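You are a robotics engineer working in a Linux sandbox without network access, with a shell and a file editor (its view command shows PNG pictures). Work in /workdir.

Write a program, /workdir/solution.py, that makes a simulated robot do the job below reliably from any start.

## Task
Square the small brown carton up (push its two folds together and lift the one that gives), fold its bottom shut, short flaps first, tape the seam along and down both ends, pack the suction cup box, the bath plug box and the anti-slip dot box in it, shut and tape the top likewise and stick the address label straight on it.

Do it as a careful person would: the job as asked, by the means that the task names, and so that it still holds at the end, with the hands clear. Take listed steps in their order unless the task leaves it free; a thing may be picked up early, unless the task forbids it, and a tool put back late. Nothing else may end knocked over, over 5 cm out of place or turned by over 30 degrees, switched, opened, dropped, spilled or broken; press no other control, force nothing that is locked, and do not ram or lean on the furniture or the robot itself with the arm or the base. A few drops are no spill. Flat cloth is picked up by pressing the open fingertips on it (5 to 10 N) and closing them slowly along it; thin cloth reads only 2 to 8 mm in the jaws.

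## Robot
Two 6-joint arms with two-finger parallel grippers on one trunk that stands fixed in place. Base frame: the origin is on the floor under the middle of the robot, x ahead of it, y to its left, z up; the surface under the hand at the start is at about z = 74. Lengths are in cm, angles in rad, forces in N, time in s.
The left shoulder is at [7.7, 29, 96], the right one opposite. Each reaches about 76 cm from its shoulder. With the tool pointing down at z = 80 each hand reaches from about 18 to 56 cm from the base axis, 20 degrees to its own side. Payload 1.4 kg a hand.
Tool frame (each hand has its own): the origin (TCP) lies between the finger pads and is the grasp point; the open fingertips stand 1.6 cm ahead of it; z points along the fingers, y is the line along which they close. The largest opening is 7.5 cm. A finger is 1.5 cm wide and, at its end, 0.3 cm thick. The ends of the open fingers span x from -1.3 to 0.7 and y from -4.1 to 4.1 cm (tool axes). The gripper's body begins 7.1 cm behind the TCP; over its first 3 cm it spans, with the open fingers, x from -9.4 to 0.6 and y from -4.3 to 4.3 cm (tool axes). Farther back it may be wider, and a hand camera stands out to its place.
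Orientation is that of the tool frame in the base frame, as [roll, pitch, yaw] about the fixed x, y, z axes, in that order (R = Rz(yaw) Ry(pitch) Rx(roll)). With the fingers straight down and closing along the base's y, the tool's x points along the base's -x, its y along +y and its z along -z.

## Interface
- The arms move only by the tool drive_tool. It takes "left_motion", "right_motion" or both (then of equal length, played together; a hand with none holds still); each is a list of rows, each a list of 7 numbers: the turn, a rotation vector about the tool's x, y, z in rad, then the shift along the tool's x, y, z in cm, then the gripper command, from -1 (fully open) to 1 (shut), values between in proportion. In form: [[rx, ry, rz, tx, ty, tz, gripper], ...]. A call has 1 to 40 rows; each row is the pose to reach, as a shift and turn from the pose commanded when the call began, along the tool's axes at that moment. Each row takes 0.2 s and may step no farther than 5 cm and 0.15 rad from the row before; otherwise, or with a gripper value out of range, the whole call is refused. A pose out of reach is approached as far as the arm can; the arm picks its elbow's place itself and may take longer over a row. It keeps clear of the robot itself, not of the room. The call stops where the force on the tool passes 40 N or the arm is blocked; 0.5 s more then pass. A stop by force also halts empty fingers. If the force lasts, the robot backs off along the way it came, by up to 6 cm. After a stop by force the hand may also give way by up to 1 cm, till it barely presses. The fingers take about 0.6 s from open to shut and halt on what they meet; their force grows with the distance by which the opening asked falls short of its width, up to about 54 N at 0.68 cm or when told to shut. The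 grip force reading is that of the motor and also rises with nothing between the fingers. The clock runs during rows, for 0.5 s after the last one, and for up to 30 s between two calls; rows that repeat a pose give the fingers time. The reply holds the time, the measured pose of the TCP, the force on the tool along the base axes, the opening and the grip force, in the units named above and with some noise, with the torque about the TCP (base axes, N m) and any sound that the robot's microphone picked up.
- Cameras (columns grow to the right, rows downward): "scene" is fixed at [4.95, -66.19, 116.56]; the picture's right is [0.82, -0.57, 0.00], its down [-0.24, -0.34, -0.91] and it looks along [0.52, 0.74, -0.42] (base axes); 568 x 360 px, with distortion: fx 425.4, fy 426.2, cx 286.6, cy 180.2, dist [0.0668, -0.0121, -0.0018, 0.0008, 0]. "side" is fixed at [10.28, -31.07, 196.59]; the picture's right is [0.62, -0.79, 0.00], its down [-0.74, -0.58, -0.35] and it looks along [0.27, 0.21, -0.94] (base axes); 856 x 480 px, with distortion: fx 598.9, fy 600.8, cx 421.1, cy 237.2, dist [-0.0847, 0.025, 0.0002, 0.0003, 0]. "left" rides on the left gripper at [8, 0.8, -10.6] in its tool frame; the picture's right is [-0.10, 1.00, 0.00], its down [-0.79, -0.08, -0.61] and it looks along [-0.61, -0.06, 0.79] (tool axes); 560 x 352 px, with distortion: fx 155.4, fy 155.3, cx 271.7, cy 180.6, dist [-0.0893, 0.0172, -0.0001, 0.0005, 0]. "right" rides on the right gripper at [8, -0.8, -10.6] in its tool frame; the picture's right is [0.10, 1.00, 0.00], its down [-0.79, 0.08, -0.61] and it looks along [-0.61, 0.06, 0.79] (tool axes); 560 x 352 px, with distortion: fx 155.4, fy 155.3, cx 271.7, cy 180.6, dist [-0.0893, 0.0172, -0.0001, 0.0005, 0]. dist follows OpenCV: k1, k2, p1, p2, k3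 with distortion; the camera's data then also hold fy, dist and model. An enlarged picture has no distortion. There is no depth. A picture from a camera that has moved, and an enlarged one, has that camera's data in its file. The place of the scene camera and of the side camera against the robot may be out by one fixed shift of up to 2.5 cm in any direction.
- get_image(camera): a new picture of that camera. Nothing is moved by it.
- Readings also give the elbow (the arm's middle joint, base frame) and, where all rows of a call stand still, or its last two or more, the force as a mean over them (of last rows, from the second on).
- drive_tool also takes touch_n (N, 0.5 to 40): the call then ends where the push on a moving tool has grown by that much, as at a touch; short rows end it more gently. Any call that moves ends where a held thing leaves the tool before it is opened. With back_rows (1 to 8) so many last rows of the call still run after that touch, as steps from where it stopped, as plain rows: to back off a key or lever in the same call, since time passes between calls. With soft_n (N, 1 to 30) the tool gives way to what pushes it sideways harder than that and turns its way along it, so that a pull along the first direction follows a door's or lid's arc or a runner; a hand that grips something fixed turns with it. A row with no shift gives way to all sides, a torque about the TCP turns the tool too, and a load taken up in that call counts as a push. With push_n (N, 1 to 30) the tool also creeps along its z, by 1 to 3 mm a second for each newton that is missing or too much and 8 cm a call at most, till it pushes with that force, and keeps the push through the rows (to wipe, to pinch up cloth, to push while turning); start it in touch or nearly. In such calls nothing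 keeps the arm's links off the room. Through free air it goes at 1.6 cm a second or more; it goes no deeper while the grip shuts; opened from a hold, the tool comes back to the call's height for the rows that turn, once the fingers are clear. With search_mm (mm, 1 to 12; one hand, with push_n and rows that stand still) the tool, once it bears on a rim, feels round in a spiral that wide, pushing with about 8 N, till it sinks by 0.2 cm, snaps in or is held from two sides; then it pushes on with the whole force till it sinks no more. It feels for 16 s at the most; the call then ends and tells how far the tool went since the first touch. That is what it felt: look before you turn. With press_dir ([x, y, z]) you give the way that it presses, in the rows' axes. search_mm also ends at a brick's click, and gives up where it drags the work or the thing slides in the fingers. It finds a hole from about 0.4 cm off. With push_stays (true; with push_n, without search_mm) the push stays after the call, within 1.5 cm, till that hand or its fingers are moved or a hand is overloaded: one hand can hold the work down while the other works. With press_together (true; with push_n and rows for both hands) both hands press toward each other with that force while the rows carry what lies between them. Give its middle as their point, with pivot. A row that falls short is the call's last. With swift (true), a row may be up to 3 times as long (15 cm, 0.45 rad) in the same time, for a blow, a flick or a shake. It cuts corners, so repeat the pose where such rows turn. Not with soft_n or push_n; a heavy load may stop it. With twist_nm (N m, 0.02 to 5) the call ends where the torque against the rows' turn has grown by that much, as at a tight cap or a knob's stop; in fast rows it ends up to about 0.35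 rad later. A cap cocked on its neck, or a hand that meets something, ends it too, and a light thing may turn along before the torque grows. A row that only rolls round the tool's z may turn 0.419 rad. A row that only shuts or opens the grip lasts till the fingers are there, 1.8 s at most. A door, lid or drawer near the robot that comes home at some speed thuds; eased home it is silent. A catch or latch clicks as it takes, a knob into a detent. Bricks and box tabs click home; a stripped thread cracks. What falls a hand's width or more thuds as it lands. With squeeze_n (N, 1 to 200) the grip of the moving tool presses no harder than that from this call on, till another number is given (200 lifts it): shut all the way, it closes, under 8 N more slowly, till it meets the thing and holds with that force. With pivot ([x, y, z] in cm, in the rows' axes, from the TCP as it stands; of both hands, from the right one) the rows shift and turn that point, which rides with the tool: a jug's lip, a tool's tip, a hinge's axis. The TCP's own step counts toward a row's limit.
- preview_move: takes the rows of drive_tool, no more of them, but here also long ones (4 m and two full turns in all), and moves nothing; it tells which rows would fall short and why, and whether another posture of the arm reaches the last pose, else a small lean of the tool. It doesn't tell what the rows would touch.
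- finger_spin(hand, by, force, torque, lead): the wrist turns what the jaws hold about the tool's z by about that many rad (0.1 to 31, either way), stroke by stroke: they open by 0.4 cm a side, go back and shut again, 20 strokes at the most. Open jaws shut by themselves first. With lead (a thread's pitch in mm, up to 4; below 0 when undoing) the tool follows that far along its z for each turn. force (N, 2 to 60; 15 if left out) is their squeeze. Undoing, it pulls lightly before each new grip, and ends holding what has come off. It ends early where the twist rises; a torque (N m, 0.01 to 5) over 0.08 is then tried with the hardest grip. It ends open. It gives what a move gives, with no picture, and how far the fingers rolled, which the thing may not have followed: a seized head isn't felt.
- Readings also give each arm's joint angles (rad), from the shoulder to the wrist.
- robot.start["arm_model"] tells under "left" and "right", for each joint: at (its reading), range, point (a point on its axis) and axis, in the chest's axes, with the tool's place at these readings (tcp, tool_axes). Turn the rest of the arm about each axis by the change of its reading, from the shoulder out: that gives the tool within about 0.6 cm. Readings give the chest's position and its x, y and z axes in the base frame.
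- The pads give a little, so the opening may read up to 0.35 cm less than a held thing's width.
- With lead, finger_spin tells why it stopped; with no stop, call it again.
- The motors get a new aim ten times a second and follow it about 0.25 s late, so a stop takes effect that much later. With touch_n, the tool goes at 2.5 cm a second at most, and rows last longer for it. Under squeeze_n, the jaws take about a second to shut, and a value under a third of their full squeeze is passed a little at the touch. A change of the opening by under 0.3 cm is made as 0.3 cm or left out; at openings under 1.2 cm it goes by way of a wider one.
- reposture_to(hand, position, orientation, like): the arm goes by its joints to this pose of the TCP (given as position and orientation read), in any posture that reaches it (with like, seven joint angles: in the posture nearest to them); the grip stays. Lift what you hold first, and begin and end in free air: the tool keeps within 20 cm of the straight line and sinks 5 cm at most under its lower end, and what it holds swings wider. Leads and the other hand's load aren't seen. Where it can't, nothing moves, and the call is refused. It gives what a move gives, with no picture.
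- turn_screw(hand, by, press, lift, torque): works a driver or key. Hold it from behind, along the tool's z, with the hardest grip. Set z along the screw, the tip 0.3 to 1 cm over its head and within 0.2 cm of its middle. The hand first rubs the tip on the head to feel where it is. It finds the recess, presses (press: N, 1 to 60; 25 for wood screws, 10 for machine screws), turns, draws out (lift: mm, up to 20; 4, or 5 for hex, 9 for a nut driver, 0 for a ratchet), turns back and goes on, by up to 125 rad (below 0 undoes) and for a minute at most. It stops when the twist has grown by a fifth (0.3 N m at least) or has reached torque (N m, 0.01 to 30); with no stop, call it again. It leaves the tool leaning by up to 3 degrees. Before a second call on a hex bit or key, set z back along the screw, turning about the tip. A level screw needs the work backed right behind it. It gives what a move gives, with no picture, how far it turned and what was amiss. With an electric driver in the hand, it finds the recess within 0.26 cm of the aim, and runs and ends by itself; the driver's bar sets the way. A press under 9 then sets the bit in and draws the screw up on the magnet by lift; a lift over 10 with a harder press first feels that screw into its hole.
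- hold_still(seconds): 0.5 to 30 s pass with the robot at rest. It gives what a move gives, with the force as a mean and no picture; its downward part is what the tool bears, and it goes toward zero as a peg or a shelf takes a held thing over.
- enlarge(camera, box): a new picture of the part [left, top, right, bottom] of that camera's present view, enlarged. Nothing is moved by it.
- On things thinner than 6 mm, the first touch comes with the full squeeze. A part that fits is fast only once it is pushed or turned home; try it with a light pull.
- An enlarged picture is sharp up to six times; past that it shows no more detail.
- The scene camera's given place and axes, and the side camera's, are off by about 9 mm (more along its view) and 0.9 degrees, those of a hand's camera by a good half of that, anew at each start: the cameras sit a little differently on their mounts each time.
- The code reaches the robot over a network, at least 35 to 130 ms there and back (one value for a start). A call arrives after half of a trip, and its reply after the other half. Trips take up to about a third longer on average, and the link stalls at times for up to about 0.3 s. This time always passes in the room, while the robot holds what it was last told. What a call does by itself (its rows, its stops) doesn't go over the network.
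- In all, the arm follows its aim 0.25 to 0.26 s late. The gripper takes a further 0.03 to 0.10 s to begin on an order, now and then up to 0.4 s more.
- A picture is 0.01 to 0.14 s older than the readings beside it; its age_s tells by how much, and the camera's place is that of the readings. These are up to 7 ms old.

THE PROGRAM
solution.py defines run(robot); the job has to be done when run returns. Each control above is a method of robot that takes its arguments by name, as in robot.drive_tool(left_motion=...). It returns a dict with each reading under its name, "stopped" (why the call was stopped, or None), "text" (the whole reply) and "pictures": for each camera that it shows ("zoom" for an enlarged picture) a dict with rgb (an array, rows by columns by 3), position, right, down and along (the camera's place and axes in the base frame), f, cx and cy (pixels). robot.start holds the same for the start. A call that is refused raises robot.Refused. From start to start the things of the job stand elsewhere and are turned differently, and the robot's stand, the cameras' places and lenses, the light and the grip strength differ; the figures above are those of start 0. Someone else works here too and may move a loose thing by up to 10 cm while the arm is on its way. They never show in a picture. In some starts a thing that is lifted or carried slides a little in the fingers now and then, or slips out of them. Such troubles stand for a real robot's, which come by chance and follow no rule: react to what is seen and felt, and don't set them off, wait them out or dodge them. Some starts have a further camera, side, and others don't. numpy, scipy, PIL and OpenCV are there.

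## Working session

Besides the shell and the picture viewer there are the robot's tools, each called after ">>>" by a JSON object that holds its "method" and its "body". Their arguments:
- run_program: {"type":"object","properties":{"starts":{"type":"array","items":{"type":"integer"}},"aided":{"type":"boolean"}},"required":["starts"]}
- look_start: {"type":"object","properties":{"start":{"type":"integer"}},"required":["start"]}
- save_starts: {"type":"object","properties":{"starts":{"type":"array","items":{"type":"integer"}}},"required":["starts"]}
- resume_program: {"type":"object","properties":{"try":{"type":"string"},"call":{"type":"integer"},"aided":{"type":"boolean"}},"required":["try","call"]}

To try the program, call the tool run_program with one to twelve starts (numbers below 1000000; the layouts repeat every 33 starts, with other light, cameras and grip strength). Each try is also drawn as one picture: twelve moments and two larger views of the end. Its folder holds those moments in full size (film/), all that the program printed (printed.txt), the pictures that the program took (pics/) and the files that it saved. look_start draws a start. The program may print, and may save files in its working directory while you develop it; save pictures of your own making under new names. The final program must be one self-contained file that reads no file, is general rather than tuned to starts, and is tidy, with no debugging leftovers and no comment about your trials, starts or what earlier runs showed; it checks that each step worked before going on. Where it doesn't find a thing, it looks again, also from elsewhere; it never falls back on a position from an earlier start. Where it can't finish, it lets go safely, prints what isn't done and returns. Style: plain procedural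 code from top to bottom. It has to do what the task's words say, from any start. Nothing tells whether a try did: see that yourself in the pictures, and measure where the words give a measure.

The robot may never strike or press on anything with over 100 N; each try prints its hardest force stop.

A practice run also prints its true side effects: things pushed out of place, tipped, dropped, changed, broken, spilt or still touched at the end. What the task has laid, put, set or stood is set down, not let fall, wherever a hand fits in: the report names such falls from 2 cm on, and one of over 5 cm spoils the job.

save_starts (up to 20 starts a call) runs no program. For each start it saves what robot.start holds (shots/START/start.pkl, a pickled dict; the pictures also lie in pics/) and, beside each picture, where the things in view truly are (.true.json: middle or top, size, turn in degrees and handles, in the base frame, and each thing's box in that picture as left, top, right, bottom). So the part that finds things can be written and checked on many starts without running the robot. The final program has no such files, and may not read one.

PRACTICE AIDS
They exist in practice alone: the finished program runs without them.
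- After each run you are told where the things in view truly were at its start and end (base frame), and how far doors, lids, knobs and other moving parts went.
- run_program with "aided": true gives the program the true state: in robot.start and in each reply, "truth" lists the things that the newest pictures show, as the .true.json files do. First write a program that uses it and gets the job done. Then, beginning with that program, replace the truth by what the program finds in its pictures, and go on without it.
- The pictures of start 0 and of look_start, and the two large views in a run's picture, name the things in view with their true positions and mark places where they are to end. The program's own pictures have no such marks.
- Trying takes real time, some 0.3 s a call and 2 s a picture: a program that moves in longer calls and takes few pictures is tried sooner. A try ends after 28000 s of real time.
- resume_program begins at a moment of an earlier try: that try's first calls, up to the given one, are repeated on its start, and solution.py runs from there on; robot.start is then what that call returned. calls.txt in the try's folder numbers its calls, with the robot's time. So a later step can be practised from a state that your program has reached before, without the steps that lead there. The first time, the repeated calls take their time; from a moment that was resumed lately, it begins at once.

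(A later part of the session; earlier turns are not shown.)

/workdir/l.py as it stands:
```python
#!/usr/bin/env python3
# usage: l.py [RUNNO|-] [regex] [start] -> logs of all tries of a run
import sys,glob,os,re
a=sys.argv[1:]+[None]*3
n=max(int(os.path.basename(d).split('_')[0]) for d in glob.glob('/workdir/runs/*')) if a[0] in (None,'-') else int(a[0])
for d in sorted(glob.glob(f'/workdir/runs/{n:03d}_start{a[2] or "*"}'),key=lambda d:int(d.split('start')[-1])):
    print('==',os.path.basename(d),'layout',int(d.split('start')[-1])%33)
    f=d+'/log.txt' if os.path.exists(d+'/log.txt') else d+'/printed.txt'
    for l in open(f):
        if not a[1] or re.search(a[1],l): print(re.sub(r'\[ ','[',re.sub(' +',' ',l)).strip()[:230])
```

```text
truly, parts that move: small brown carton front bottom flap turns from 90 (shut) to 0 (open) degrees: 0 at the start, -1.4 to 90.5 on the way, 90.4 at the end; small brown carton left bottom flap turns from 90 (shut) to 0 (open) degrees: 0 at the start, 0 to 165.1 on the way, 93.1 at the end; small brown carton back bottom flap turns from 90 (shut) to 0 (open) degrees: 0 at the start, -8.4 to 90.5 on the way, 90.4 at the end; small brown carton right bottom flap turns from 90 (shut) to 0 (open) degrees: -0 at the start, -0 to 164.4 on the way, 90.3 at the end; small brown carton left wall turns from 90 (shut) to 0 (open) degrees: 2 at the start, 2 to 135 on the way, 87.5 at the end; small brown carton back wall turns from 90 (shut) to 0 (open) degrees: 178 at the start, 45 to 178 on the way, 92.5 at the end; small brown carton right wall turns from 90 (shut) to 0 (open) degrees: 2 at the start, 2 to 135 on the way, 87.5 at the end; small brown carton left top flap turns from 90 (shut) to 0 (open) degrees: 0 at the start, 0 to 1 on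 the way, 1 at the end
Could not square the carton up: the bath plug box slipped from the fingers.
Could not square the carton up: the carton does not stay square.
Could not tape the bottom: the roller does not get over the edge.
Could not pack the suction cup box: the suction cup box slipped from the fingers.
Could not pack the suction cup box: the fingers missed the suction cup box.
Could not pack the suction cup box: the fingers missed the suction cup box.
Could not pack the suction cup box: the fingers missed the suction cup box.
Could not pack the suction cup box: the fingers missed the suction cup box.
Could not pack the suction cup box: the fingers missed the suction cup box.

start 271: the program ran to its end; ended at 979 s after 566 calls; force stops 0; side effects: none; picture: runs/075_start271/film.png
truly, at the start (base frame, cm): suction cup box middle [58.8, 19.8, 75.8], turned 174.0 degrees; small brown carton inside top [43.3, -15.8, 81.8], turned -96.0 degrees; bath plug box middle [53.3, 7.2, 75.5], turned 154.0 degrees; anti-slip dot box middle [41.0, 26.1, 75.3], turned -57.0 degrees; address label middle [62.8, 3.6, 81.5], turned -96.0 degrees; small brown carton front bottom flap middle [38.9, -15.3, 74.2], turned to 0.0 degrees (shut 90.0, open 0.0); small brown carton left bottom flap middle [39.7, -11.8, 74.8], turned to 0.0 degrees (shut 90.0, open 0.0); small brown carton back bottom flap middle [37.2, -30.2, 75.1], turned to 0.0 degrees (shut 90.0, open 0.0); small brown carton left wall middle [48.1, -12.8, 74.8], turned to 2.0 degrees (shut 90.0, open 0.0); small brown carton right bottom flap middle [37.2, -33.7, 74.4], turned to -0.0 degrees (shut 90.0, open 0.0); small brown carton back wall middle [46.0, -31.2, 75.1], turned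 to 178.0 degrees (shut 90.0, open 0.0); small brown carton right wall middle [45.6, -34.7, 74.4], turned to 2.0 degrees (shut 90.0, open 0.0); small brown carton left top flap middle [56.5, -13.8, 74.8], turned to 0.0 degrees (shut 90.0, open 0.0); small brown carton front top flap middle [56.5, -17.3, 74.2], turned to 0.0 degrees (shut 90.0, open 0.0); small brown carton back top flap middle [54.8, -32.2, 75.1], turned to 0.0 degrees (shut 90.0, open 0.0); small brown carton right top flap middle [54.0, -35.6, 74.4], turned to -0.0 degrees (shut 90.0, open 0.0)
truly, at the end (base frame, cm): small brown carton middle [44.5, -1.1, 79.2], turned -39.0 degrees; address label middle [38.4, -9.5, 84.5], turned -128.0 degrees; door lever middle [17.4, 46.2, 102.1], turned to -0.0 degrees (shut 0.0, open 40.0); small brown carton back top flap middle [37.5, -10.3, 84.3], turned to 90.3 degrees (shut 90.0, open 0.0); small brown carton back wall middle [35.1, -13.3, 79.2], turned to 91.4 degrees (shut 90.0, open 0.0); small brown carton right top flap middle [45.5, -11.9, 83.9], turned to 89.9 degrees (shut 90.0, open 0.0); small brown carton right wall middle [48.5, -14.3, 79.2], turned to 88.6 degrees (shut 90.0, open 0.0); small brown carton left top flap middle [34.1, -2.5, 83.9], turned to 89.9 degrees (shut 90.0, open 0.0); small brown carton left wall middle [31.1, -0.2, 79.2], turned to 88.6 degrees (shut 90.0, open 0.0); small brown carton back bottom flap middle [37.5, -10.3, 74.2], turned to 90.0 degrees (shut 90.0, open 0.0); small brown carton front top flap middle [42.1, -4.1, 84.3], turned to 90.2 degrees (shut 90.0, open 0.0); blue tape gun middle [41.9, -57.9, 76.9], turned 4.0 degrees; leaflet middle [69.3, -29.3, 87.3], turned -97.0 degrees
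truly, parts that move: small brown carton front bottom flap turns from 90 (shut) to 0 (open) degrees: 0 at the start, -3 to 90.5 on the way, 90.1 at the end; small brown carton left bottom flap turns from 90 (shut) to 0 (open) degrees: 0 at the start, 0 to 163.9 on the way, 89.7 at the end; small brown carton back bottom flap turns from 90 (shut) to 0 (open) degrees: 0 at the start, -8.9 to 90.5 on the way, 90 at the end; small brown carton left wall turns from 90 (shut) to 0 (open) degrees: 2 at the start, 2 to 135 on the way, 88.6 at the end; small brown carton right bottom flap turns from 90 (shut) to 0 (open) degrees: -0 at the start, -0 to 165.1 on the way, 89.8 at the end; small brown carton back wall turns from 90 (shut) to 0 (open) degrees: 178 at the start, 45 to 178 on the way, 91.4 at the end; small brown carton right wall turns from 90 (shut) to 0 (open) degrees: 2 at the start, 2 to 135 on the way, 88.6 at the end; small brown carton left top flap turns from 90 (shut) to 0 (open) degrees: 0 at the start, 0 to 149.3 on the way, 89.9 at the end

start 276: the program ran to its end; ended at 978 s after 561 calls; force stops 0; side effects: none; picture: runs/075_start276/film.png
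truly, at the start (base frame, cm): small brown carton middle [36.7, -10.3, 74.2], turned -78.0 degrees; suction cup box middle [26.0, 9.9, 75.8], turned -158.0 degrees; small brown carton inside top [32.3, -11.2, 81.8], turned -78.0 degrees; bath plug box middle [39.6, 11.7, 75.5], turned -171.0 degrees; anti-slip dot box middle [30.6, 29.5, 75.3], turned 61.0 degrees; address label middle [47.5, 18.5, 81.5], turned -77.0 degrees; small brown carton back wall middle [39.9, -24.9, 75.1], turned to 178.0 degrees (shut 90.0, open 0.0); small brown carton left wall middle [36.0, -6.8, 74.8], turned to 2.0 degrees (shut 90.0, open 0.0); small brown carton front bottom flap middle [28.0, -12.1, 74.2], turned to 0.0 degrees (shut 90.0, open 0.0); small brown carton back bottom flap middle [31.2, -26.8, 75.1], turned to 0.0 degrees (shut 90.0, open 0.0); small brown carton left bottom flap middle [27.7, -8.6, 74.8], turned to 0.0 degrees (shut 90.0, open 0.0); label feeder middle [50.8, 19.3, 77.7], turned -77.0 degrees; small brown carton right wall middle [40.6, -28.4, 74.4], turned to 2.0 degrees (shut 90.0, open 0.0); small brown carton front top flap middle [45.4, -8.4, 74.2], turned to 0.0 degrees (shut 90.0, open 0.0); small brown carton back top flap middle [48.5, -23.1, 75.1], turned to 0.0 degrees (shut 90.0, open 0.0); small brown carton left top flap middle [44.3, -5.1, 74.8], turned to 0.0 degrees (shut 90.0, open 0.0)
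truly, at the end (base frame, cm): small brown carton middle [43.0, -3.8, 79.2], turned -44.0 degrees; bath plug box middle [45.7, -11.5, 76.2], turned -40.0 degrees; address label middle [36.1, -11.8, 84.5], turned -134.0 degrees; small brown carton back top flap middle [35.5, -12.7, 84.3], turned to 90.3 degrees (shut 90.0, open 0.0); small brown carton back wall middle [32.9, -15.4, 79.2], turned to 92.6 degrees (shut 90.0, open 0.0); small brown carton right top flap middle [43.2, -14.8, 83.9], turned to 89.9 degrees (shut 90.0, open 0.0); small brown carton right wall middle [46.0, -17.3, 79.2], turned to 87.4 degrees (shut 90.0, open 0.0); small brown carton front top flap middle [40.3, -6.6, 84.3], turned to 90.2 degrees (shut 90.0, open 0.0); blue tape gun middle [43.2, -50.7, 76.9], turned 13.0 degrees; small brown carton left top flap middle [32.7, -4.4, 83.9], turned to 90.0 degrees (shut 90.0, open 0.0); small brown carton back bottom flap middle [35.5, -12.7, 74.2], turned to 90.0 degrees (shut 90.0, open 0.0); label feeder middle [50.7, 19.3, 77.7], turned -77.0 degrees; spare tape roll middle [53.9, 42.8, 76.4], turned -174.0 degrees; door lever middle [-1.1, 48.1, 102.1], turned to -0.0 degrees (shut 0.0, open 40.0); small brown carton left wall middle [29.8, -1.9, 79.2], turned to 87.4 degrees (shut 90.0, open 0.0); spare tape roll middle [63.0, 32.7, 76.4], turned -174.0 degrees
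truly, parts that move: small brown carton back wall turns from 90 (shut) to 0 (open) degrees: 178 at the start, 45 to 178 on the way, 92.6 at the end; small brown carton left wall turns from 90 (shut) to 0 (open) degrees: 2 at the start, 2 to 135 on the way, 87.4 at the end; small brown carton front bottom flap turns from 90 (shut) to 0 (open) degrees: 0 at the start, -2.6 to 90.6 on the way, 90 at the end; small brown carton back bottom flap turns from 90 (shut) to 0 (open) degrees: 0 at the start, -16.9 to 90.6 on the way, 90 at the end; small brown carton left bottom flap turns from 90 (shut) to 0 (open) degrees: 0 at the start, 0 to 163 on the way, 89.9 at the end; small brown carton right wall turns from 90 (shut) to 0 (open) degrees: 2 at the start, 2 to 135 on the way, 87.4 at the end; small brown carton front top flap turns from 90 (shut) to 0 (open) degrees: 0 at the start, -8.5 to 90.3 on the way, 90.2 at the end; small brown carton back top flap turns from 90 (shut) to 0 (open) degrees: 0 at the start, 0 to 90.3 on the way, 90.3 at the end
Could not pack the bath plug box: the bath plug box slipped from the fingers.

start 278: the program ran to its end; ended at 1595 s after 790 calls; force stops 2, the hardest at 44 N; side effects: none; picture: runs/075_start278/film.png
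truly, at the start (base frame, cm): small brown carton middle [40.3, -16.7, 74.2], turned -86.0 degrees; suction cup box middle [42.6, 2.9, 75.8], turned -48.0 degrees; small brown carton inside top [35.8, -17.1, 81.8], turned -86.0 degrees; bath plug box middle [57.1, 3.9, 75.5], turned 120.0 degrees; anti-slip dot box middle [56.2, 16.9, 75.3], turned 134.0 degrees; address label middle [66.2, 3.2, 81.5], turned -96.0 degrees; small brown carton front bottom flap middle [31.4, -17.4, 74.2], turned to 0.0 degrees (shut 90.0, open 0.0); small brown carton back bottom flap middle [32.5, -32.3, 75.1], turned to 0.0 degrees (shut 90.0, open 0.0); small brown carton left bottom flap middle [31.5, -13.9, 74.8], turned to 0.0 degrees (shut 90.0, open 0.0); small brown carton back wall middle [41.4, -31.7, 75.1], turned to 178.0 degrees (shut 90.0, open 0.0); small brown carton left wall middle [40.0, -13.2, 74.8], turned to 2.0 degrees (shut 90.0, open 0.0); small brown carton right bottom flap middle [33.2, -35.8, 74.4], turned to -0.0 degrees (shut 90.0, open 0.0); small brown carton right wall middle [41.7, -35.2, 74.4], turned to 2.0 degrees (shut 90.0, open 0.0); small brown carton front top flap middle [49.1, -16.1, 74.2], turned to 0.0 degrees (shut 90.0, open 0.0); small brown carton left top flap middle [48.5, -12.6, 74.8], turned to 0.0 degrees (shut 90.0, open 0.0); small brown carton back top flap middle [50.2, -31.0, 75.1], turned to 0.0 degrees (shut 90.0, open 0.0)
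truly, at the end (base frame, cm): small brown carton middle [45.0, -7.2, 79.2], turned -25.0 degrees; suction cup box middle [40.5, -18.8, 76.5], turned 156.0 degrees; small brown carton inside top [41.9, -14.2, 74.8], turned -25.0 degrees; anti-slip dot box middle [40.4, -8.6, 76.0], turned -29.0 degrees; address label middle [66.2, 3.2, 81.5], turned -96.0 degrees; door lever middle [19.7, 46.3, 102.1], turned to -0.0 degrees (shut 0.0, open 40.0); small brown carton back top flap middle [39.5, -20.1, 87.9], turned to 20.9 degrees (shut 90.0, open 0.0); small brown carton back wall middle [38.9, -21.3, 79.2], turned to 91.1 degrees (shut 90.0, open 0.0); small brown carton left top flap middle [35.3, -11.1, 84.0], turned to 88.0 degrees (shut 90.0, open 0.0); small brown carton right top flap middle [48.7, -17.4, 84.2], turned to 86.4 degrees (shut 90.0, open 0.0); blue tape gun middle [45.3, -58.1, 76.9], turned 22.0 degrees; small brown carton back bottom flap middle [40.5, -17.8, 74.2], turned to 90.0 degrees (shut 90.0, open 0.0); small brown carton front top flap middle [43.8, -10.0, 86.6], turned to 53.2 degrees (shut 90.0, open 0.0); small brown carton left wall middle [31.8, -9.6, 79.2], turned to 88.9 degrees (shut 90.0, open 0.0); door middle [-9.1, 48.6, 99.9], turned to 0.0 degrees (shut 0.0, open 100.0); small brown carton right wall middle [52.1, -18.9, 79.2], turned to 88.9 degrees (shut 90.0, open 0.0)
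truly, parts that move: small brown carton front bottom flap turns from 90 (shut) to 0 (open) degrees: 0 at the start, -4.8 to 90.5 on the way, 90 at the end; small brown carton back bottom flap turns from 90 (shut) to 0 (open) degrees: 0 at the start, -10.5 to 90.5 on the way, 90 at the end; small brown carton left bottom flap turns from 90 (shut) to 0 (open) degrees: 0 at the start, -1.1 to 163.7 on the way, 89.7 at the end; small brown carton back wall turns from 90 (shut) to 0 (open) degrees: 178 at the start, 45 to 178 on the way, 91.1 at the end; small brown carton left wall turns from 90 (shut) to 0 (open) degrees: 2 at the start, 2 to 135 on the way, 88.9 at the end; small brown carton right bottom flap turns from 90 (shut) to 0 (open) degrees: -0 at the start, -0 to 162 on the way, 89.7 at the end; small brown carton right wall turns from 90 (shut) to 0 (open) degrees: 2 at the start, 2 to 135 on the way, 88.9 at the end; small brown carton front top flap turns from 90 (shut) to 0 (open) degrees: 0 at the start, -9.4 to 90.3 on the way, 53.2 at the end
Could not fold the short bottom flaps: the carton is not to be seen.
Could not get clear: the carton is not to be seen.
Could not fold the short bottom flaps: the carton is not to be seen.
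Could not fold the long bottom flaps: the carton was moved.
Could not fold the long top flaps: the long flaps do not stay half shut.
Could not tape the top: the tape does not catch.
Could not tape the top: the tape does not catch.
Could not tape the top: the tape does not catch.
Could not tape the top: the tape does not catch.
Could not tape the top: the tape does not catch.
Could not tape the top: the tape does not catch.

start 280: the program ran to its end; ended at 950 s after 507 calls; force stops 0; side effects: none; picture: runs/075_start280/film.png
truly, at the start (base frame, cm): small brown carton middle [38.6, 1.7, 74.2], turned -97.0 degrees; suction cup box middle [52.0, 37.4, 75.8], turned -10.0 degrees; small brown carton inside top [34.2, 2.2, 81.8], turned -97.0 degrees; bath plug box middle [32.7, 20.8, 75.5], turned -149.0 degrees; anti-slip dot box middle [40.9, 46.9, 75.3], turned 173.0 degrees; address label middle [56.3, 23.4, 81.5], turned -72.0 degrees; small brown carton front bottom flap middle [29.8, 2.8, 74.2], turned to 0.0 degrees (shut 90.0, open 0.0); small brown carton left bottom flap middle [30.6, 6.2, 74.8], turned to 0.0 degrees (shut 90.0, open 0.0); small brown carton back bottom flap middle [28.0, -12.1, 75.1], turned to 0.0 degrees (shut 90.0, open 0.0); small brown carton left wall middle [39.0, 5.2, 74.8], turned to 2.0 degrees (shut 90.0, open 0.0); small brown carton back wall middle [36.8, -13.2, 75.1], turned to 178.0 degrees (shut 90.0, open 0.0); small brown carton front top flap middle [47.4, 0.7, 74.2], turned to 0.0 degrees (shut 90.0, open 0.0); small brown carton left top flap middle [47.4, 4.2, 74.8], turned to 0.0 degrees (shut 90.0, open 0.0); small brown carton back top flap middle [45.6, -14.2, 75.1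], turned to 0.0 degrees (shut 90.0, open 0.0); label feeder middle [59.5, 24.4, 77.7], turned -72.0 degrees; spare tape roll middle [56.4, 51.8, 76.4], turned -174.0 degrees
truly, at the end (base frame, cm): small brown carton middle [44.8, -1.8, 79.2], turned -38.0 degrees; suction cup box middle [37.8, -12.2, 76.5], turned 143.0 degrees; bath plug box middle [48.1, -8.9, 76.2], turned 145.0 degrees; anti-slip dot box middle [38.8, -2.9, 76.0], turned -36.0 degrees; address label middle [38.4, -10.3, 84.5], turned -128.0 degrees; small brown carton back top flap middle [38.0, -11.2, 84.3], turned to 90.3 degrees (shut 90.0, open 0.0); small brown carton back wall middle [35.7, -14.2, 79.2], turned to 91.3 degrees (shut 90.0, open 0.0); small brown carton right top flap middle [46.1, -12.6, 83.9], turned to 90.0 degrees (shut 90.0, open 0.0); small brown carton right wall middle [49.1, -14.8, 79.2], turned to 88.7 degrees (shut 90.0, open 0.0); small brown carton left top flap middle [34.5, -3.4, 83.9], turned to 90.0 degrees (shut 90.0, open 0.0); small brown carton back bottom flap middle [38.0, -11.2, 74.2], turned to 90.0 degrees (shut 90.0, open 0.0); small brown carton front top flap middle [42.5, -4.8, 84.3], turned to 90.2 degrees (shut 90.0, open 0.0); blue tape gun middle [53.2, -38.3, 76.9], turned 0.0 degrees; small brown carton left wall middle [31.4, -1.2, 79.2], turned to 88.7 degrees (shut 90.0, open 0.0); label feeder middle [59.5, 24.4, 77.7], turned -72.0 degrees; door lever middle [1.4, 57.2, 102.1], turned to -0.0 degrees (shut 0.0, open 40.0)
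truly, parts that move: small brown carton front bottom flap turns from 90 (shut) to 0 (open) degrees: 0 at the start, -14.6 to 90.6 on the way, 90 at the end; small brown carton left bottom flap turns from 90 (shut) to 0 (open) degrees: 0 at the start, 0 to 169.4 on the way, 89.7 at the end; small brown carton back bottom flap turns from 90 (shut) to 0 (open) degrees: 0 at the start, -32.9 to 90.6 on the way, 90 at the end; small brown carton left wall turns from 90 (shut) to 0 (open) degrees: 2 at the start, 2 to 135 on the way, 88.7 at the end; small brown carton back wall turns from 90 (shut) to 0 (open) degrees: 178 at the start, 45 to 178 on the way, 91.3 at the end; small brown carton front top flap turns from 90 (shut) to 0 (open) degrees: 0 at the start, -8.5 to 90.3 on the way, 90.2 at the end; small brown carton left top flap turns from 90 (shut) to 0 (open) degrees: 0 at the start, -1.2 to 149.3 on the way, 90 at the end; small brown carton back top flap turns from 90 (shut) to 0 (open) degrees: 0 at the start, -2.6 to 90.3 on the way, 90.3 at the end

start 282: the program ran to its end; ended at 1022 s after 590 calls; force stops 0; side effects: none; picture: runs/075_start282/film.png
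truly, at the start (base frame, cm): suction cup box middle [32.3, 24.7, 75.8], turned -97.0 degrees; small brown carton inside top [44.1, 0.6, 81.8], turned -83.0 degrees; bath plug box middle [47.2, 17.9, 75.5], turned 29.0 degrees; anti-slip dot box middle [31.8, 41.8, 75.3], turned 149.0 degrees; address label middle [58.8, 23.9, 81.5], turned -83.0 degrees; small brown carton left bottom flap middle [39.7, 3.6, 74.8], turned to 0.0 degrees (shut 90.0, open 0.0); small brown carton front bottom flap middle [39.7, 0.1, 74.2], turned to 0.0 degrees (shut 90.0, open 0.0); small brown carton back bottom flap middle [41.4, -14.8, 75.1], turned to 0.0 degrees (shut 90.0, open 0.0); small brown carton left wall middle [48.1, 4.6, 74.8], turned to 2.0 degrees (shut 90.0, open 0.0); small brown carton right bottom flap middle [42.2, -18.2, 74.4], turned to -0.0 degrees (shut 90.0, open 0.0); small brown carton back wall middle [50.2, -13.8, 75.1], turned to 178.0 degrees (shut 90.0, open 0.0); small brown carton right wall middle [50.6, -17.3, 74.4], turned to 2.0 degrees (shut 90.0, open 0.0); small brown carton left top flap middle [56.6, 5.6, 74.8], turned to 0.0 degrees (shut 90.0, open 0.0); small brown carton front top flap middle [57.4, 2.1, 74.2], turned to 0.0 degrees (shut 90.0, open 0.0); label feeder middle [62.1, 24.3, 77.7], turned -83.0 degrees; small brown carton back top flap middle [59.1, -12.8, 75.1], turned to 0.0 degrees (shut 90.0, open 0.0)
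truly, at the end (base frame, cm): small brown carton middle [45.2, -1.3, 79.2], turned -38.0 degrees; address label middle [39.2, -9.9, 84.5], turned -127.0 degrees; small brown carton back top flap middle [38.7, -10.8, 84.3], turned to 90.3 degrees (shut 90.0, open 0.0); small brown carton back wall middle [36.4, -13.9, 79.2], turned to 92.6 degrees (shut 90.0, open 0.0); small brown carton right top flap middle [46.5, -12.2, 83.9], turned to 90.0 degrees (shut 90.0, open 0.0); small brown carton right wall middle [49.7, -14.4, 79.2], turned to 87.4 degrees (shut 90.0, open 0.0); small brown carton left top flap middle [35.0, -3.0, 83.9], turned to 90.0 degrees (shut 90.0, open 0.0); door lever middle [5.0, 55.2, 102.1], turned to -0.0 degrees (shut 0.0, open 40.0); blue tape gun middle [52.7, -41.1, 76.9], turned 17.0 degrees; small brown carton front top flap middle [42.9, -4.3, 84.3], turned to 90.2 degrees (shut 90.0, open 0.0); small brown carton left wall middle [31.9, -0.8, 79.2], turned to 87.4 degrees (shut 90.0, open 0.0); label feeder middle [62.1, 24.3, 77.7], turned -83.0 degrees; spare tape roll middle [60.1, 50.2, 76.4], turned -173.0 degrees
truly, parts that move: small brown carton left bottom flap turns from 90 (shut) to 0 (open) degrees: 0 at the start, 0 to 163.8 on the way, 89.8 at the end; small brown carton front bottom flap turns from 90 (shut) to 0 (open) degrees: 0 at the start, -1.6 to 90.6 on the way, 90.1 at the end; small brown carton back bottom flap turns from 90 (shut) to 0 (open) degrees: 0 at the start, -7.8 to 90.6 on the way, 90 at the end; small brown carton left wall turns from 90 (shut) to 0 (open) degrees: 2 at the start, 2 to 135 on the way, 87.4 at the end; small brown carton right bottom flap turns from 90 (shut) to 0 (open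) degrees: -0 at the start, -0.5 to 166 on the way, 89.8 at the end; small brown carton back wall turns from 90 (shut) to 0 (open) degrees: 178 at the start, 45 to 178 on the way, 92.6 at the end; small brown carton right wall turns from 90 (shut) to 0 (open) degrees: 2 at the start, 2 to 135 on the way, 87.4 at the end; small brown carton left top flap turns from 90 (shut) to 0 (open) degrees: 0 at the start, 0 to 149.5 on the way, 90 at the end
Could not pack the anti-slip dot box: the anti-slip dot box slipped from the fingers.

start 283: the program ran to its end; ended at 947 s after 512 calls; force stops 0; side effects: none; picture: runs/075_start283/film.png
truly, at the start (base frame, cm): suction cup box middle [40.4, 15.8, 75.8], turned -171.0 degrees; small brown carton inside top [36.7, -8.9, 81.8], turned -95.0 degrees; bath plug box middle [39.3, 35.1, 75.5], turned 18.0 degrees; anti-slip dot box middle [28.8, 27.5, 75.3], turned -85.0 degrees; address label middle [55.8, 11.0, 81.5], turned -95.0 degrees; small brown carton left bottom flap middle [33.0, -5.0, 74.8], turned to 0.0 degrees (shut 90.0, open 0.0); small brown carton front bottom flap middle [32.3, -8.5, 74.2], turned to 0.0 degrees (shut 90.0, open 0.0); small brown carton left wall middle [41.4, -5.8, 74.8], turned to 2.0 degrees (shut 90.0, open 0.0); small brown carton back bottom flap middle [31.0, -23.4, 75.1], turned to 0.0 degrees (shut 90.0, open 0.0); small brown carton right bottom flap middle [31.0, -27.0, 74.4], turned to -0.0 degrees (shut 90.0, open 0.0); small brown carton back wall middle [39.8, -24.2, 75.1], turned to 178.0 degrees (shut 90.0, open 0.0); small brown carton left top flap middle [49.9, -6.5, 74.8], turned to 0.0 degrees (shut 90.0, open 0.0); label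 feeder middle [59.1, 10.7, 77.7], turned -95.0 degrees; small brown carton right wall middle [39.5, -27.7, 74.4], turned to 2.0 degrees (shut 90.0, open 0.0); small brown carton front top flap middle [50.0, -10.1, 74.2], turned to 0.0 degrees (shut 90.0, open 0.0); small brown carton back top flap middle [48.7, -25.0, 75.1], turned to 0.0 degrees (shut 90.0, open 0.0)
truly, at the end (base frame, cm): small brown carton middle [42.4, -2.5, 79.2], turned -40.0 degrees; suction cup box middle [35.0, -12.5, 76.5], turned -41.0 degrees; small brown carton inside top [37.4, -8.3, 74.8], turned -40.0 degrees; anti-slip dot box middle [36.4, -3.6, 76.0], turned 139.0 degrees; address label middle [35.6, -10.5, 84.5], turned -129.0 degrees; small brown carton back top flap middle [35.2, -11.5, 84.3], turned to 90.2 degrees (shut 90.0, open 0.0); small brown carton back wall middle [32.8, -14.4, 79.2], turned to 91.5 degrees (shut 90.0, open 0.0); small brown carton right top flap middle [43.2, -13.3, 83.9], turned to 89.9 degrees (shut 90.0, open 0.0); door lever middle [9.3, 52.5, 102.1], turned to -0.0 degrees (shut 0.0, open 40.0); blue tape gun middle [36.3, -51.0, 76.9], turned 5.0 degrees; small brown carton right wall middle [46.1, -15.7, 79.2], turned to 88.5 degrees (shut 90.0, open 0.0); small brown carton front top flap middle [39.9, -5.4, 84.3], turned to 90.2 degrees (shut 90.0, open 0.0); small brown carton left top flap middle [32.0, -3.6, 83.9], turned to 89.9 degrees (shut 90.0, open 0.0); small brown carton back bottom flap middle [35.2, -11.5, 74.2], turned to 90.0 degrees (shut 90.0, open 0.0); small brown carton right bottom flap middle [43.2, -13.3, 74.5], turned to 89.7 degrees (shut 90.0, open 0.0); small brown carton left wall middle [29.0, -1.3, 79.2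], turned to 88.5 degrees (shut 90.0, open 0.0)
truly, parts that move: small brown carton left bottom flap turns from 90 (shut) to 0 (open) degrees: 0 at the start, 0 to 165 on the way, 89.7 at the end; small brown carton front bottom flap turns from 90 (shut) to 0 (open) degrees: 0 at the start, -2 to 90.6 on the way, 90 at the end; small brown carton left wall turns from 90 (shut) to 0 (open) degrees: 2 at the start, 2 to 135 on the way, 88.5 at the end; small brown carton back bottom flap turns from 90 (shut) to 0 (open) degrees: 0 at the start, -9.2 to 90.6 on the way, 90 at the end; small brown carton right bottom flap turns from 90 (shut) to 0 (open) degrees: -0 at the start, -1.4 to 162.4 on the way, 89.7 at the end; small brown carton back wall turns from 90 (shut) to 0 (open) degrees: 178 at the start, 45 to 178 on the way, 91.5 at the end; small brown carton left top flap turns from 90 (shut) to 0 (open) degrees: 0 at the start, 0 to 149.4 on the way, 89.9 at the end; small brown carton right wall turns from 90 (shut) to 0 (open) degrees: 2 at the start, 2 to 135 on the way, 88.5 at the end

start 284: the program ran to its end; ended at 1184 s after 588 calls; force stops 0; side effects: none; picture: runs/075_start284/film.png
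truly, at the start (base frame, cm): suction cup box middle [56.2, 15.3, 75.8], turned -7.0 degrees; small brown carton inside top [44.1, -11.5, 81.8], turned -85.0 degrees; bath plug box middle [44.8, 24.2, 75.5], turned 172.0 degrees; anti-slip dot box middle [57.6, 26.1, 75.3], turned -179.0 degrees; address label middle [76.7, 9.0, 81.5], turned -112.0 degrees; small brown carton left bottom flap middle [39.8, -8.4, 74.8], turned to 0.0 degrees (shut 90.0, open 0.0); small brown carton front bottom flap middle [39.7, -11.9, 74.2], turned to 0.0 degrees (shut 90.0, open 0.0); small brown carton back bottom flap middle [41.1, -26.9, 75.1], turned to 0.0 degrees (shut 90.0, open 0.0); small brown carton left wall middle [48.2, -7.6, 74.8], turned to 2.0 degrees (shut 90.0, open 0.0); small brown carton right bottom flap middle [41.9, -30.3, 74.4], turned to -0.0 degrees (shut 90.0, open 0.0); door lever middle [25.8, 47.3, 102.1], turned to -0.0 degrees (shut 0.0, open 40.0); small brown carton back wall middle [50.0, -26.0, 75.1], turned to 178.0 degrees (shut 90.0, open 0.0); small brown carton right wall middle [50.3, -29.5, 74.4], turned to 2.0 degrees (shut 90.0, open 0.0); small brown carton left top flap middle [56.7, -6.8, 74.8], turned to 0.0 degrees (shut 90.0, open 0.0); small brown carton front top flap middle [57.4, -10.3, 74.2], turned to 0.0 degrees (shut 90.0, open 0.0); small brown carton back top flap middle [58.8, -25.2, 75.1], turned to 0.0 degrees (shut 90.0, open 0.0)
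truly, at the end (base frame, cm): small brown carton middle [51.0, -1.5, 79.2], turned -26.0 degrees; suction cup box middle [46.4, -13.2, 76.5], turned -26.0 degrees; small brown carton inside top [47.6, -8.3, 74.8], turned -26.0 degrees; bath plug box middle [55.7, -7.9, 76.2], turned 157.0 degrees; anti-slip dot box middle [45.5, -3.7, 76.0], turned 152.0 degrees; address label middle [46.4, -11.1, 84.5], turned -115.0 degrees; door lever middle [25.8, 47.3, 102.1], turned to -0.0 degrees (shut 0.0, open 40.0); small brown carton back wall middle [44.6, -15.4, 79.2], turned to 91.6 degrees (shut 90.0, open 0.0); small brown carton back top flap middle [46.3, -12.0, 84.3], turned to 90.3 degrees (shut 90.0, open 0.0); small brown carton left top flap middle [41.2, -5.1, 83.9], turned to 90.0 degrees (shut 90.0, open 0.0); small brown carton right top flap middle [54.4, -11.8, 83.9], turned to 90.0 degrees (shut 90.0, open 0.0); small brown carton left wall middle [37.7, -3.5, 79.2], turned to 88.4 degrees (shut 90.0, open 0.0); small brown carton back bottom flap middle [46.3, -12.0, 74.2], turned to 90.0 degrees (shut 90.0, open 0.0); small brown carton front top flap middle [49.3, -4.9, 84.3], turned to 90.2 degrees (shut 90.0, open 0.0); small brown carton left bottom flap middle [41.2, -5.1, 74.5], turned to 89.7 degrees (shut 90.0, open 0.0); small brown carton right wall middle [57.8, -13.4, 79.2], turned to 88.4 degrees (shut 90.0, open 0.0)
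truly, parts that move: small brown carton left bottom flap turns from 90 (shut) to 0 (open) degrees: 0 at the start, 0 to 166.8 on the way, 89.7 at the end; small brown carton front bottom flap turns from 90 (shut) to 0 (open) degrees: 0 at the start, -3 to 90.5 on the way, 90 at the end; small brown carton back bottom flap turns from 90 (shut) to 0 (open) degrees: 0 at the start, -8.3 to 90.5 on the way, 90 at the end; small brown carton left wall turns from 90 (shut) to 0 (open) degrees: 2 at the start, 2 to 135 on the way, 88.4 at the end; small brown carton right bottom flap turns from 90 (shut) to 0 (open) degrees: -0 at the start, -0 to 163.8 on the way, 89.8 at the end; door lever turns from 0 (shut) to 40 (open) degrees: -0 at the start, -0 to -0 on the way, -0 at the end; small brown carton back wall turns from 90 (shut) to 0 (open) degrees: 178 at the start, 45 to 178 on the way, 91.6 at the end; small brown carton right wall turns from 90 (shut) to 0 (open) degrees: 2 at the start, 2 to 135 on the way, 88.4 at the end
Could not pack the anti-slip dot box: the anti-slip dot box slipped from the fingers.

start 292: the program ran to its end; ended at 1116 s after 627 calls; force stops 0; side effects: none; picture: runs/075_start292/film.png
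truly, at the start (base frame, cm): suction cup box middle [38.7, 3.8, 75.8], turned -83.0 degrees; small brown carton inside top [42.0, -16.1, 81.8], turned -76.0 degrees; bath plug box middle [49.5, 8.9, 75.5], turned 81.0 degrees; anti-slip dot box middle [47.4, 25.7, 75.3], turned -51.0 degrees; address label middle [60.2, 8.3, 81.5], turned -57.0 degrees; small brown carton front bottom flap middle [37.7, -17.2, 74.2], turned to 0.0 degrees (shut 90.0, open 0.0); small brown carton left bottom flap middle [37.2, -13.7, 74.8], turned to 0.0 degrees (shut 90.0, open 0.0); small brown carton back bottom flap middle [41.3, -31.8, 75.1], turned to 0.0 degrees (shut 90.0, open 0.0); small brown carton left wall middle [45.4, -11.6, 74.8], turned to 2.0 degrees (shut 90.0, open 0.0); small brown carton right bottom flap middle [42.6, -35.1, 74.4], turned to -0.0 degrees (shut 90.0, open 0.0); small brown carton back wall middle [49.9, -29.6, 75.1], turned to 178.0 degrees (shut 90.0, open 0.0); small brown carton right wall middle [50.8, -33.0, 74.4], turned to 2.0 degrees (shut 90.0, open 0.0); small brown carton left top flap middle [53.7, -9.6, 74.8], turned to 0.0 degrees (shut 90.0, open 0.0); small brown carton front top flap middle [54.9, -12.9, 74.2], turned to 0.0 degrees (shut 90.0, open 0.0); small brown carton back top flap middle [58.6, -27.4, 75.1], turned to 0.0 degrees (shut 90.0, open 0.0); small brown carton right top flap middle [59.0, -30.9, 74.4], turned to -0.0 degrees (shut 90.0, open 0.0)
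truly, at the end (base frame, cm): small brown carton middle [45.5, -4.0, 79.2], turned -31.0 degrees; address label middle [40.5, -13.5, 84.5], turned -121.0 degrees; door lever middle [17.7, 46.9, 102.1], turned to -0.0 degrees (shut 0.0, open 40.0); small brown carton back top flap middle [40.0, -14.1, 84.3], turned to 90.3 degrees (shut 90.0, open 0.0); small brown carton back wall middle [38.0, -17.4, 79.2], turned to 91.5 degrees (shut 90.0, open 0.0); small brown carton right top flap middle [48.1, -14.5, 83.9], turned to 90.0 degrees (shut 90.0, open 0.0); small brown carton left top flap middle [35.5, -6.9, 83.9], turned to 90.0 degrees (shut 90.0, open 0.0); small brown carton front top flap middle [43.6, -7.3, 84.3], turned to 90.2 degrees (shut 90.0, open 0.0); small brown carton right wall middle [51.4, -16.4, 79.2], turned to 88.5 degrees (shut 90.0, open 0.0); small brown carton left wall middle [32.1, -5.0, 79.2], turned to 88.5 degrees (shut 90.0, open 0.0); blue tape gun middle [53.6, -52.6, 76.9], turned 2.0 degrees; label feeder middle [62.9, 10.1, 77.7], turned -57.0 degrees
truly, parts that move: small brown carton front bottom flap turns from 90 (shut) to 0 (open) degrees: 0 at the start, -1.7 to 90.5 on the way, 90 at the end; small brown carton left bottom flap turns from 90 (shut) to 0 (open) degrees: 0 at the start, 0 to 164.7 on the way, 89.9 at the end; small brown carton back bottom flap turns from 90 (shut) to 0 (open) degrees: 0 at the start, -8.2 to 90.5 on the way, 90 at the end; small brown carton left wall turns from 90 (shut) to 0 (open) degrees: 2 at the start, 2 to 135 on the way, 88.5 at the end; small brown carton right bottom flap turns from 90 (shut) to 0 (open) degrees: -0 at the start, -0 to 162.6 on the way, 89.8 at the end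; small brown carton back wall turns from 90 (shut) to 0 (open) degrees: 178 at the start, 45 to 178 on the way, 91.5 at the end; small brown carton right wall turns from 90 (shut) to 0 (open) degrees: 2 at the start, 2 to 135 on the way, 88.5 at the end; small brown carton left top flap turns from 90 (shut) to 0 (open) degrees: 0 at the start, 0 to 149.2 on the way, 90 at the end
Could not pack the suction cup box: the suction cup box slipped from the fingers.

start 293: the program ran to its end; ended at 773 s after 191 calls; force stops 0; side effects: none; picture: runs/075_start293/film.png
truly, at the start (base frame, cm): suction cup box middle [42.1, 5.3, 75.8], turned 12.0 degrees; small brown carton inside top [30.6, -12.4, 81.8], turned -157.0 degrees; bath plug box middle [51.4, 0.4, 75.5], turned 47.0 degrees; anti-slip dot box middle [53.4, 16.5, 75.3], turned -87.0 degrees; address label middle [61.6, -12.2, 81.5], turned -139.0 degrees; door lever middle [47.4, 50.1, 102.1], turned to -0.0 degrees (shut 0.0, open 40.0); small brown carton left wall middle [35.6, -15.1, 74.8], turned to 2.0 degrees (shut 90.0, open 0.0); door middle [25.9, 69.3, 99.9], turned to 0.0 degrees (shut 0.0, open 100.0); small brown carton left bottom flap middle [32.2, -7.3, 74.8], turned to 0.0 degrees (shut 90.0, open 0.0); small brown carton front bottom flap middle [28.8, -8.4, 74.2], turned to 0.0 degrees (shut 90.0, open 0.0); small brown carton left top flap middle [38.9, -22.9, 74.8], turned to 0.0 degrees (shut 90.0, open 0.0); small brown carton back wall middle [18.6, -22.5, 75.1], turned to 178.0 degrees (shut 90.0, open 0.0); small brown carton front top flap middle [35.9, -24.7, 74.2], turned to 0.0 degrees (shut 90.0, open 0.0); small brown carton back bottom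 flap middle [15.0, -14.3, 75.1], turned to 0.0 degrees (shut 90.0, open 0.0); small brown carton back top flap middle [22.1, -30.6, 75.1], turned to 0.0 degrees (shut 90.0, open 0.0); small brown carton right bottom flap middle [12.0, -16.1, 74.4], turned to -0.0 degrees (shut 90.0, open 0.0)
truly, at the end (base frame, cm): suction cup box middle [43.8, 14.2, 75.8], turned -60.0 degrees; small brown carton inside top [30.6, -12.4, 81.8], turned -157.0 degrees; bath plug box middle [58.6, 4.4, 75.5], turned 25.0 degrees; anti-slip dot box middle [53.4, 16.5, 75.3], turned -87.0 degrees; address label middle [61.6, -12.2, 81.5], turned -139.0 degrees; leaflet middle [45.4, -41.5, 87.3], turned -131.0 degrees; door lever middle [47.4, 50.1, 102.1], turned to -0.0 degrees (shut 0.0, open 40.0); small brown carton back top flap middle [22.1, -30.6, 75.1], turned to 0.0 degrees (shut 90.0, open 0.0); small brown carton front top flap middle [35.9, -24.7, 74.2], turned to 0.0 degrees (shut 90.0, open 0.0); small brown carton left top flap middle [38.9, -22.9, 74.8], turned to 0.0 degrees (shut 90.0, open 0.0); small brown carton back wall middle [18.6, -22.5, 75.1], turned to 178.0 degrees (shut 90.0, open 0.0); small brown carton left wall middle [35.6, -15.1, 74.8], turned to 2.0 degrees (shut 90.0, open 0.0); small brown carton back bottom flap middle [15.0, -14.3, 75.1], turned to 0.0 degrees (shut 90.0, open 0.0); small brown carton right bottom flap middle [12.0, -16.1, 74.4], turned to -0.0 degrees (shut 90.0, open 0.0); small brown carton front bottom flap middle [28.8, -8.4, 74.2], turned to 0.0 degrees (shut 90.0, open 0.0); small brown carton left bottom flap middle [32.2, -7.3, 74.8], turned to 0.0 degrees (shut 90.0, open 0.0)
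truly, parts that move: door lever turns from 0 (shut) to 40 (open) degrees: -0 at the start, -0 to -0 on the way, -0 at the end; small brown carton left wall turns from 90 (shut) to 0 (open) degrees: 2 at the start, 2 to 2 on the way, 2 at the end; door turns from 0 (shut) to 100 (open) degrees: 0 at the start, 0 to 0 on the way, 0 at the end; small brown carton left bottom flap turns from 90 (shut) to 0 (open) degrees: 0 at the start, 0 to 0 on the way, 0 at the end; small brown carton front bottom flap turns from 90 (shut) to 0 (open) degrees: 0 at the start, 0 to 0 on the way, 0 at the end; small brown carton left top flap turns from 90 (shut) to 0 (open) degrees: 0 at the start, 0 to 0 on the way, 0 at the end; small brown carton back wall turns from 90 (shut) to 0 (open) degrees: 178 at the start, 178 to 178 on the way, 178 at the end; small brown carton front top flap turns from 90 (shut) to 0 (open) degrees: 0 at the start, 0 to 0 on the way, 0 at the end
Could not square the carton up: the carton is not to be seen.
Could not square the carton up: the carton is not to be seen.
Could not square the carton up: the carton is not to be seen.
Could not square the carton up: the carton is not to be seen.
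Could not square the carton up: the carton is not to be seen.
Could not square the carton up: the carton is not to be seen.
```

```bash
cd /workdir && ./l.py 075 . 293 | cut -c1-190 | head -36; ./l.py 075 . 278 | cut -c1-190 | grep -v "^flap" | sed -n '/==== 2 /,/==== 4 /p' | head -60
```

```text
== 075_start293 layout 29
! NO SIDE
! ==== 0 find the things t0 ck s0 call 0
#1 drive_tool head pan, tilt: [-0.084, 1.082]
#5 drive_tool head pan, tilt: [-0.084, 1.082]
#8 drive_tool head pan, tilt: [-0.084, 1.082]
#11 drive_tool head pan, tilt: [-0.084, 1.082]
#13 drive_tool head pan, tilt: [-0.084, 1.082]
#15 drive_tool head pan, tilt: [-0.084, 1.082]
#17 drive_tool head pan, tilt: [-0.084, 1.082]
#19 drive_tool head pan, tilt: [-0.084, 1.082]
#21 drive_tool head pan, tilt: [-0.084, 1.082]
#22 see carton [25.3 -19.5] [-67. 2. -0. 0. -0. 0. -90.] err [-0.2 0. ] [0 0 0 0 0 0] s62 n1112 d0.26
#22 see gun [11.4 -54.6] [-37.] err [-0.1 0.2] [-1] s68 n395 d0.32
#22 see feeder [61.4 -12.3] [-48.] err [-0.2 -0.1] [1] s67 n1007 d0.28
#22 see suction [42.1 5.2] [12.] err [-0. -0.1] [0] s86 n312 d0.26
#22 see bath pl [51.3 0.2] [46.] err [-0.1 -0.2] [-1] s80 n275 d0.26
#22 see anti-sl [53.4 16.3] [93.] err [-0. -0.2] [0] s82 n295 d0.27
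! ==== 1 square the carton up t46 ck s1 call 22
#24 see bath pl [51.5 0.3] [46.] err [0.1 -0.1] [-1] s64 n28 d0.32
#24 see anti-sl [53.5 16.5] [93.] err [0.1 0. ] [0] s79 n24 d0.41
#24 see carton [25. -19.5] [-67. 3. -0. -0. -0. 0. -90.] err [-0.4 0. ] [0 1 0 0 0 0] s32 n184 d0.20
#25 drive_tool head pan, tilt: [-0.084, 1.082]
#26 see carton [25. -19.5] [-67. 3. -0. 1. -0. 0. -90.] err [-0.4 -0.1] [0 1 0 1 0 0] s39 n267 d0.18
#27 drive_tool head pan, tilt: [-0.084, 1.082]
#28 see carton [25. -19.6] [-67. 3. -0. 1. -0. 0. -90.] err [-0.5 -0.1] [0 1 0 1 0 0] s47 n409 d0.15 [44, 44, 44, 34, 26, 17, 44]
#29 drive_tool head pan, tilt: [-0.084, 1.082]
#30 see carton [25. -19.6] [-67. 3. -0. 2. -1. 3. -90.] err [-0.4 -0.1] [0 1 0 2 -1 3] s50 n452 d0.14 [47, 47, 48, 34, 28, 18, 47]
#31 drive_tool head pan, tilt: [-0.084, 1.082]
#32 see carton [25. -19.6] [-67. 3. 0. 1. -0. 2. -90.] err [-0.4 -0.1] [0 1 0 1 0 2] s51 n575 d0.13 [49, 49, 49, 28, 26, 17, 49]
#33 drive_tool head pan, tilt: [-0.084, 1.082]
!! FAILED square the carton up the carton is not to be seen
#35 drive_tool head pan, tilt: [-0.084, 1.082]
#36 drive_tool head pan, tilt: [-0.084, 1.082]
#37 drive_tool head pan, tilt: [-0.084, 1.082]
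#38 drive_tool head pan, tilt: [-0.084, 1.082]
! ==== 2 fold the short bottom flaps t151 ck s2 call 65
#65 see feeder [66.1 3.4] [-6.] err [-0.1 0.2] [0] s53 n15 d1.99
#65 see bath pl [57.4 4. ] [120.] err [0.3 0.1] [0] s71 n7 d0.64
#65 see anti-sl [56.3 17.1] [134.] err [0.1 0.2] [0] s93 n27 d0.37
! places 20 [42. -8. 46.] 4.0 [42. -10. 40.] 4.0
! pinch 5.1 right [0, -3.5, -30, -1] 25 [42. -10. 52.]
#72 t176 pinched R p[31.5 -17.4 92.7] e[0.4 0.2 0.7] a2.9 F[0 0 -1] g0.3
#73 t183 set R p[51.5 -4.6 102. ] e[1.6 1.7 4.2] a13.4 F[2 3 11] g0.3
wall 88 | 4 0 -0 -0 | LOW -2 12 -0 ? [46.4 -5.6 87.6] yaw 50 tip 13
#74 drive_tool right hand out of reach, approached as far as the arm can: row 1 (row 1: the arm can't take that pose from this posture; short by 0.0 cm and 0.227 rad)
#78 see carton [46.9 -5.6] [50. 88. 4. -7. -1. 15. -0.] err [-0.5 -1.1] [0 1 3 -7 -1 15] s35 n185 d0.23 [31, 15]
#82 see carton [46.2 -6.2] [49. 87. 14. -2. -3. 0. 0.] err [-0.7 -1.4] [0 0 13 -2 -3 0] s36 n185 d0.21 [32, 31]
#85 see carton [46.8 -6.4] [46. 87. 3. -5. -1. 2. 0.] err [-0.2 -1.5] [-2 0 2 -5 -1 2] s43 n316 d0.20 [40, 20]
#87 see carton [47.1 -5.6] [47. 88. 8. -11. 3. -0. -0.] err [0.1 -0.8] [-2 1 6 -11 3 0] s44 n426 d0.16 [42, 25]
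#90 see carton [47.1 -5.5] [47. 87. 8. -12. 4. -2. -0.] err [0.1 -0.7] [-2 0 7 -12 4 -2] s47 n533 d0.15 [44, 30]
#92 see carton [47. -5.3] [47. 88. 10. -16. 5. -2. -0.] err [0. -0.5] [-1 1 8 -16 5 -2] s44 n615 d0.13 [42, 32]
!! FAILED fold the short bottom flaps the carton is not to be seen
#101 see carton [46.2 -5.3] [49. 94. 10. -16. -4. 3. -0.] err [-0.8 -0.5] [1 7 8 -16 -4 3] s48 n269 d0.28 [44, 22]
#103 see carton [47. -5.7] [49. 86. 10. -10. -6. 6. -0.] err [-0. -0.9] [0 -1 8 -10 -6 6] s45 n354 d0.23 [42, 33]
#105 see carton [47.1 -5.7] [50. 85. 10. -10. -6. -7. -0.] err [0.1 -0.9] [1 -2 9 -10 -6 -7] s46 n468 d0.19 [43, 26]
#107 see carton [46.9 -5.6] [49. 86. -4. -11. -4. -9. -0.] err [-0.1 -0.8] [0 -1 -5 -11 -4 -9] s42 n618 d0.14 [41, 26]
#109 see carton [47. -5.6] [53. 85. 0. -9. -4. -8. 0.] err [1. -4.5] [8 -2 -1 -9 -3 -8] s35 n689 d0.15 [33, 25]
!! recover the carton is not to be seen
#113 see feeder [66.4 3. ] [-5.] err [0.2 -0.2] [1] s100 n34 d0.30
#113 see suction [40.8 17. ] [-181.] err [0.1 0. ] [-1] s59 n29 d0.34
#113 see bath pl [44.1 -9.2] [30.] s0 n0 d2.00
#113 see anti-sl [59.8 17.3] [144.] err [3.6 0.4] [10] s54 n28 d0.78
#113 see carton [47.4 2.3] [58. 87. -4. 1. -6. -4. 0.] err [1.4 3.4] [14 0 -5 1 -5 -4] s24 n294 d0.22
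#115 see carton [46.7 1.5] [55. 90. -8. -6. -4. -5. 0.] err [0.7 2.6] [10 4 -9 -6 -4 -5] s28 n404 d0.19
#117 see carton [46.7 1.5] [54. 90. -9. -6. -3. -5. 0.] err [1.5 2. ] [26 4 -9 -6 -2 -5] s27 n478 d0.18 [25, 11]
#119 see carton [46. -0.5] [28. 87. 1. -1. -2. 1. 0.] err [0.8 -0. ] [-1 2 1 -2 -1 1] s39 n505 d0.15 [37, 16]
#121 see carton [45.8 -0.7] [29. 86. -4. 1. -3. 1. -0.] err [0.6 -0.2] [0 1 -4 0 -2 1] s44 n628 d0.12 [42, 18]
!! FAILED fold the short bottom flaps the carton is not to be seen
#130 see carton [45.3 -0.6] [28. 86. -3. 1. -6. 1. -0.] err [0.1 -0.1] [0 0 -3 1 -5 1] s88 n228 d0.14 [81, 44]
#130 see feeder [66. 3.1] [-5.] err [-0.2 -0.1] [1] s64 n22 d0.45
#130 see suction [40.7 17.2] [-180.] err [0. 0.2] [0] s62 n21 d0.46
#130 see bath pl [44.1 -9.2] [30.] s0 n21 d2.00
#130 see anti-sl [43.1 3.8] [44.] err [-13.1 -13.1] [90] s0 n0 d2.00
! short 1.28 (-3.5, -1, 12, 0, 0) (-3.5, -1, 12, 10, 0)
pinched wall 84 | -2 -2 164 162 | [45.1 -0.2 86.7] yaw 30 tip 0
#145 t375 L p[36.6 7.5 88.1] e[-0.1 -0. 0.4] a0.1 F[-2 2 0] g1.7 R p[47.1 -11.8 88.4] e[-0.3 -0.1 0.7] a0.3 F[1 -1 0] g1.7
! ==== 3 fold the long bottom flaps t378 ck s3 call 147
#150 see suction [40.8 17.1] [-179.] err [0.1 0.1] [1] s74 n19 d0.36
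#150 see bath pl [44.1 -9.2] [30.] s0 n17 d2.00
#150 see anti-sl [56.1 16.8] [134.] err [-0.1 -0.1] [0] s29 n7 d1.50
#150 see carton [45.8 0.4] [24. 92. -3. -1. 90. 90. -0.] err [1. 0.3] [-5 5 -1 0 -13 -14] s67 n144 d0.14
! places 10 [42. -8. 46.] 2.0 [42. -10. 40.] 2.0
! pinch 3.9 right [1, 0, 15, 1] 0 [42. -8. 46.]
#155 see carton [45.1 0.1] [29. 88. -6. 1. 90. 90. -0.] err [0.2 0.1] [0 1 -4 2 -13 -14] s78 n229 d0.12
!! FAILED fold the long bottom flaps the carton was moved
#162 see carton [45. -0.2] [28. 87. -5. -0. 90. 90. -0.] err [0.1 -0.3] [0 0 -4 1 -13 -14] s88 n216 d0.15 [80, 82, 70, 73, 61, 59, 28]
#162 see feeder [66.1 3.1] [-6.] err [-0.1 -0.1] [0] s50 n24 d0.47
#162 see suction [40.7 16.5] [-178.] err [-0. -0.5] [2] s33 n12 d0.49
#162 see bath pl [44.1 -9.2] [30.] s0 n20 d2.00
#162 see anti-sl [55.7 16.9] [133.] err [-0.5 0. ] [-1] s85 n26 d0.63
! places 10 [42. -8. 46.] 2.0 [42. -10. 40.] 2.0
! pinch 3.9 left [1, 3.5, -15, -1] 0 [42. -4. 46.]
#168 t430 pinched L p[36.4 -0.3 97.6] e[-0. 0.1 0.1] a0.4 F[1 -1 5] g0.2
#169 t434 set L p[33.8 -6.9 97.8] e[-0.2 0. -0. ] a0.3 F[2 -4 5] g0.2
wall 87 | -1 -0 99 99 | [41.8 -4. 86.7] yaw 46 tip 0
```

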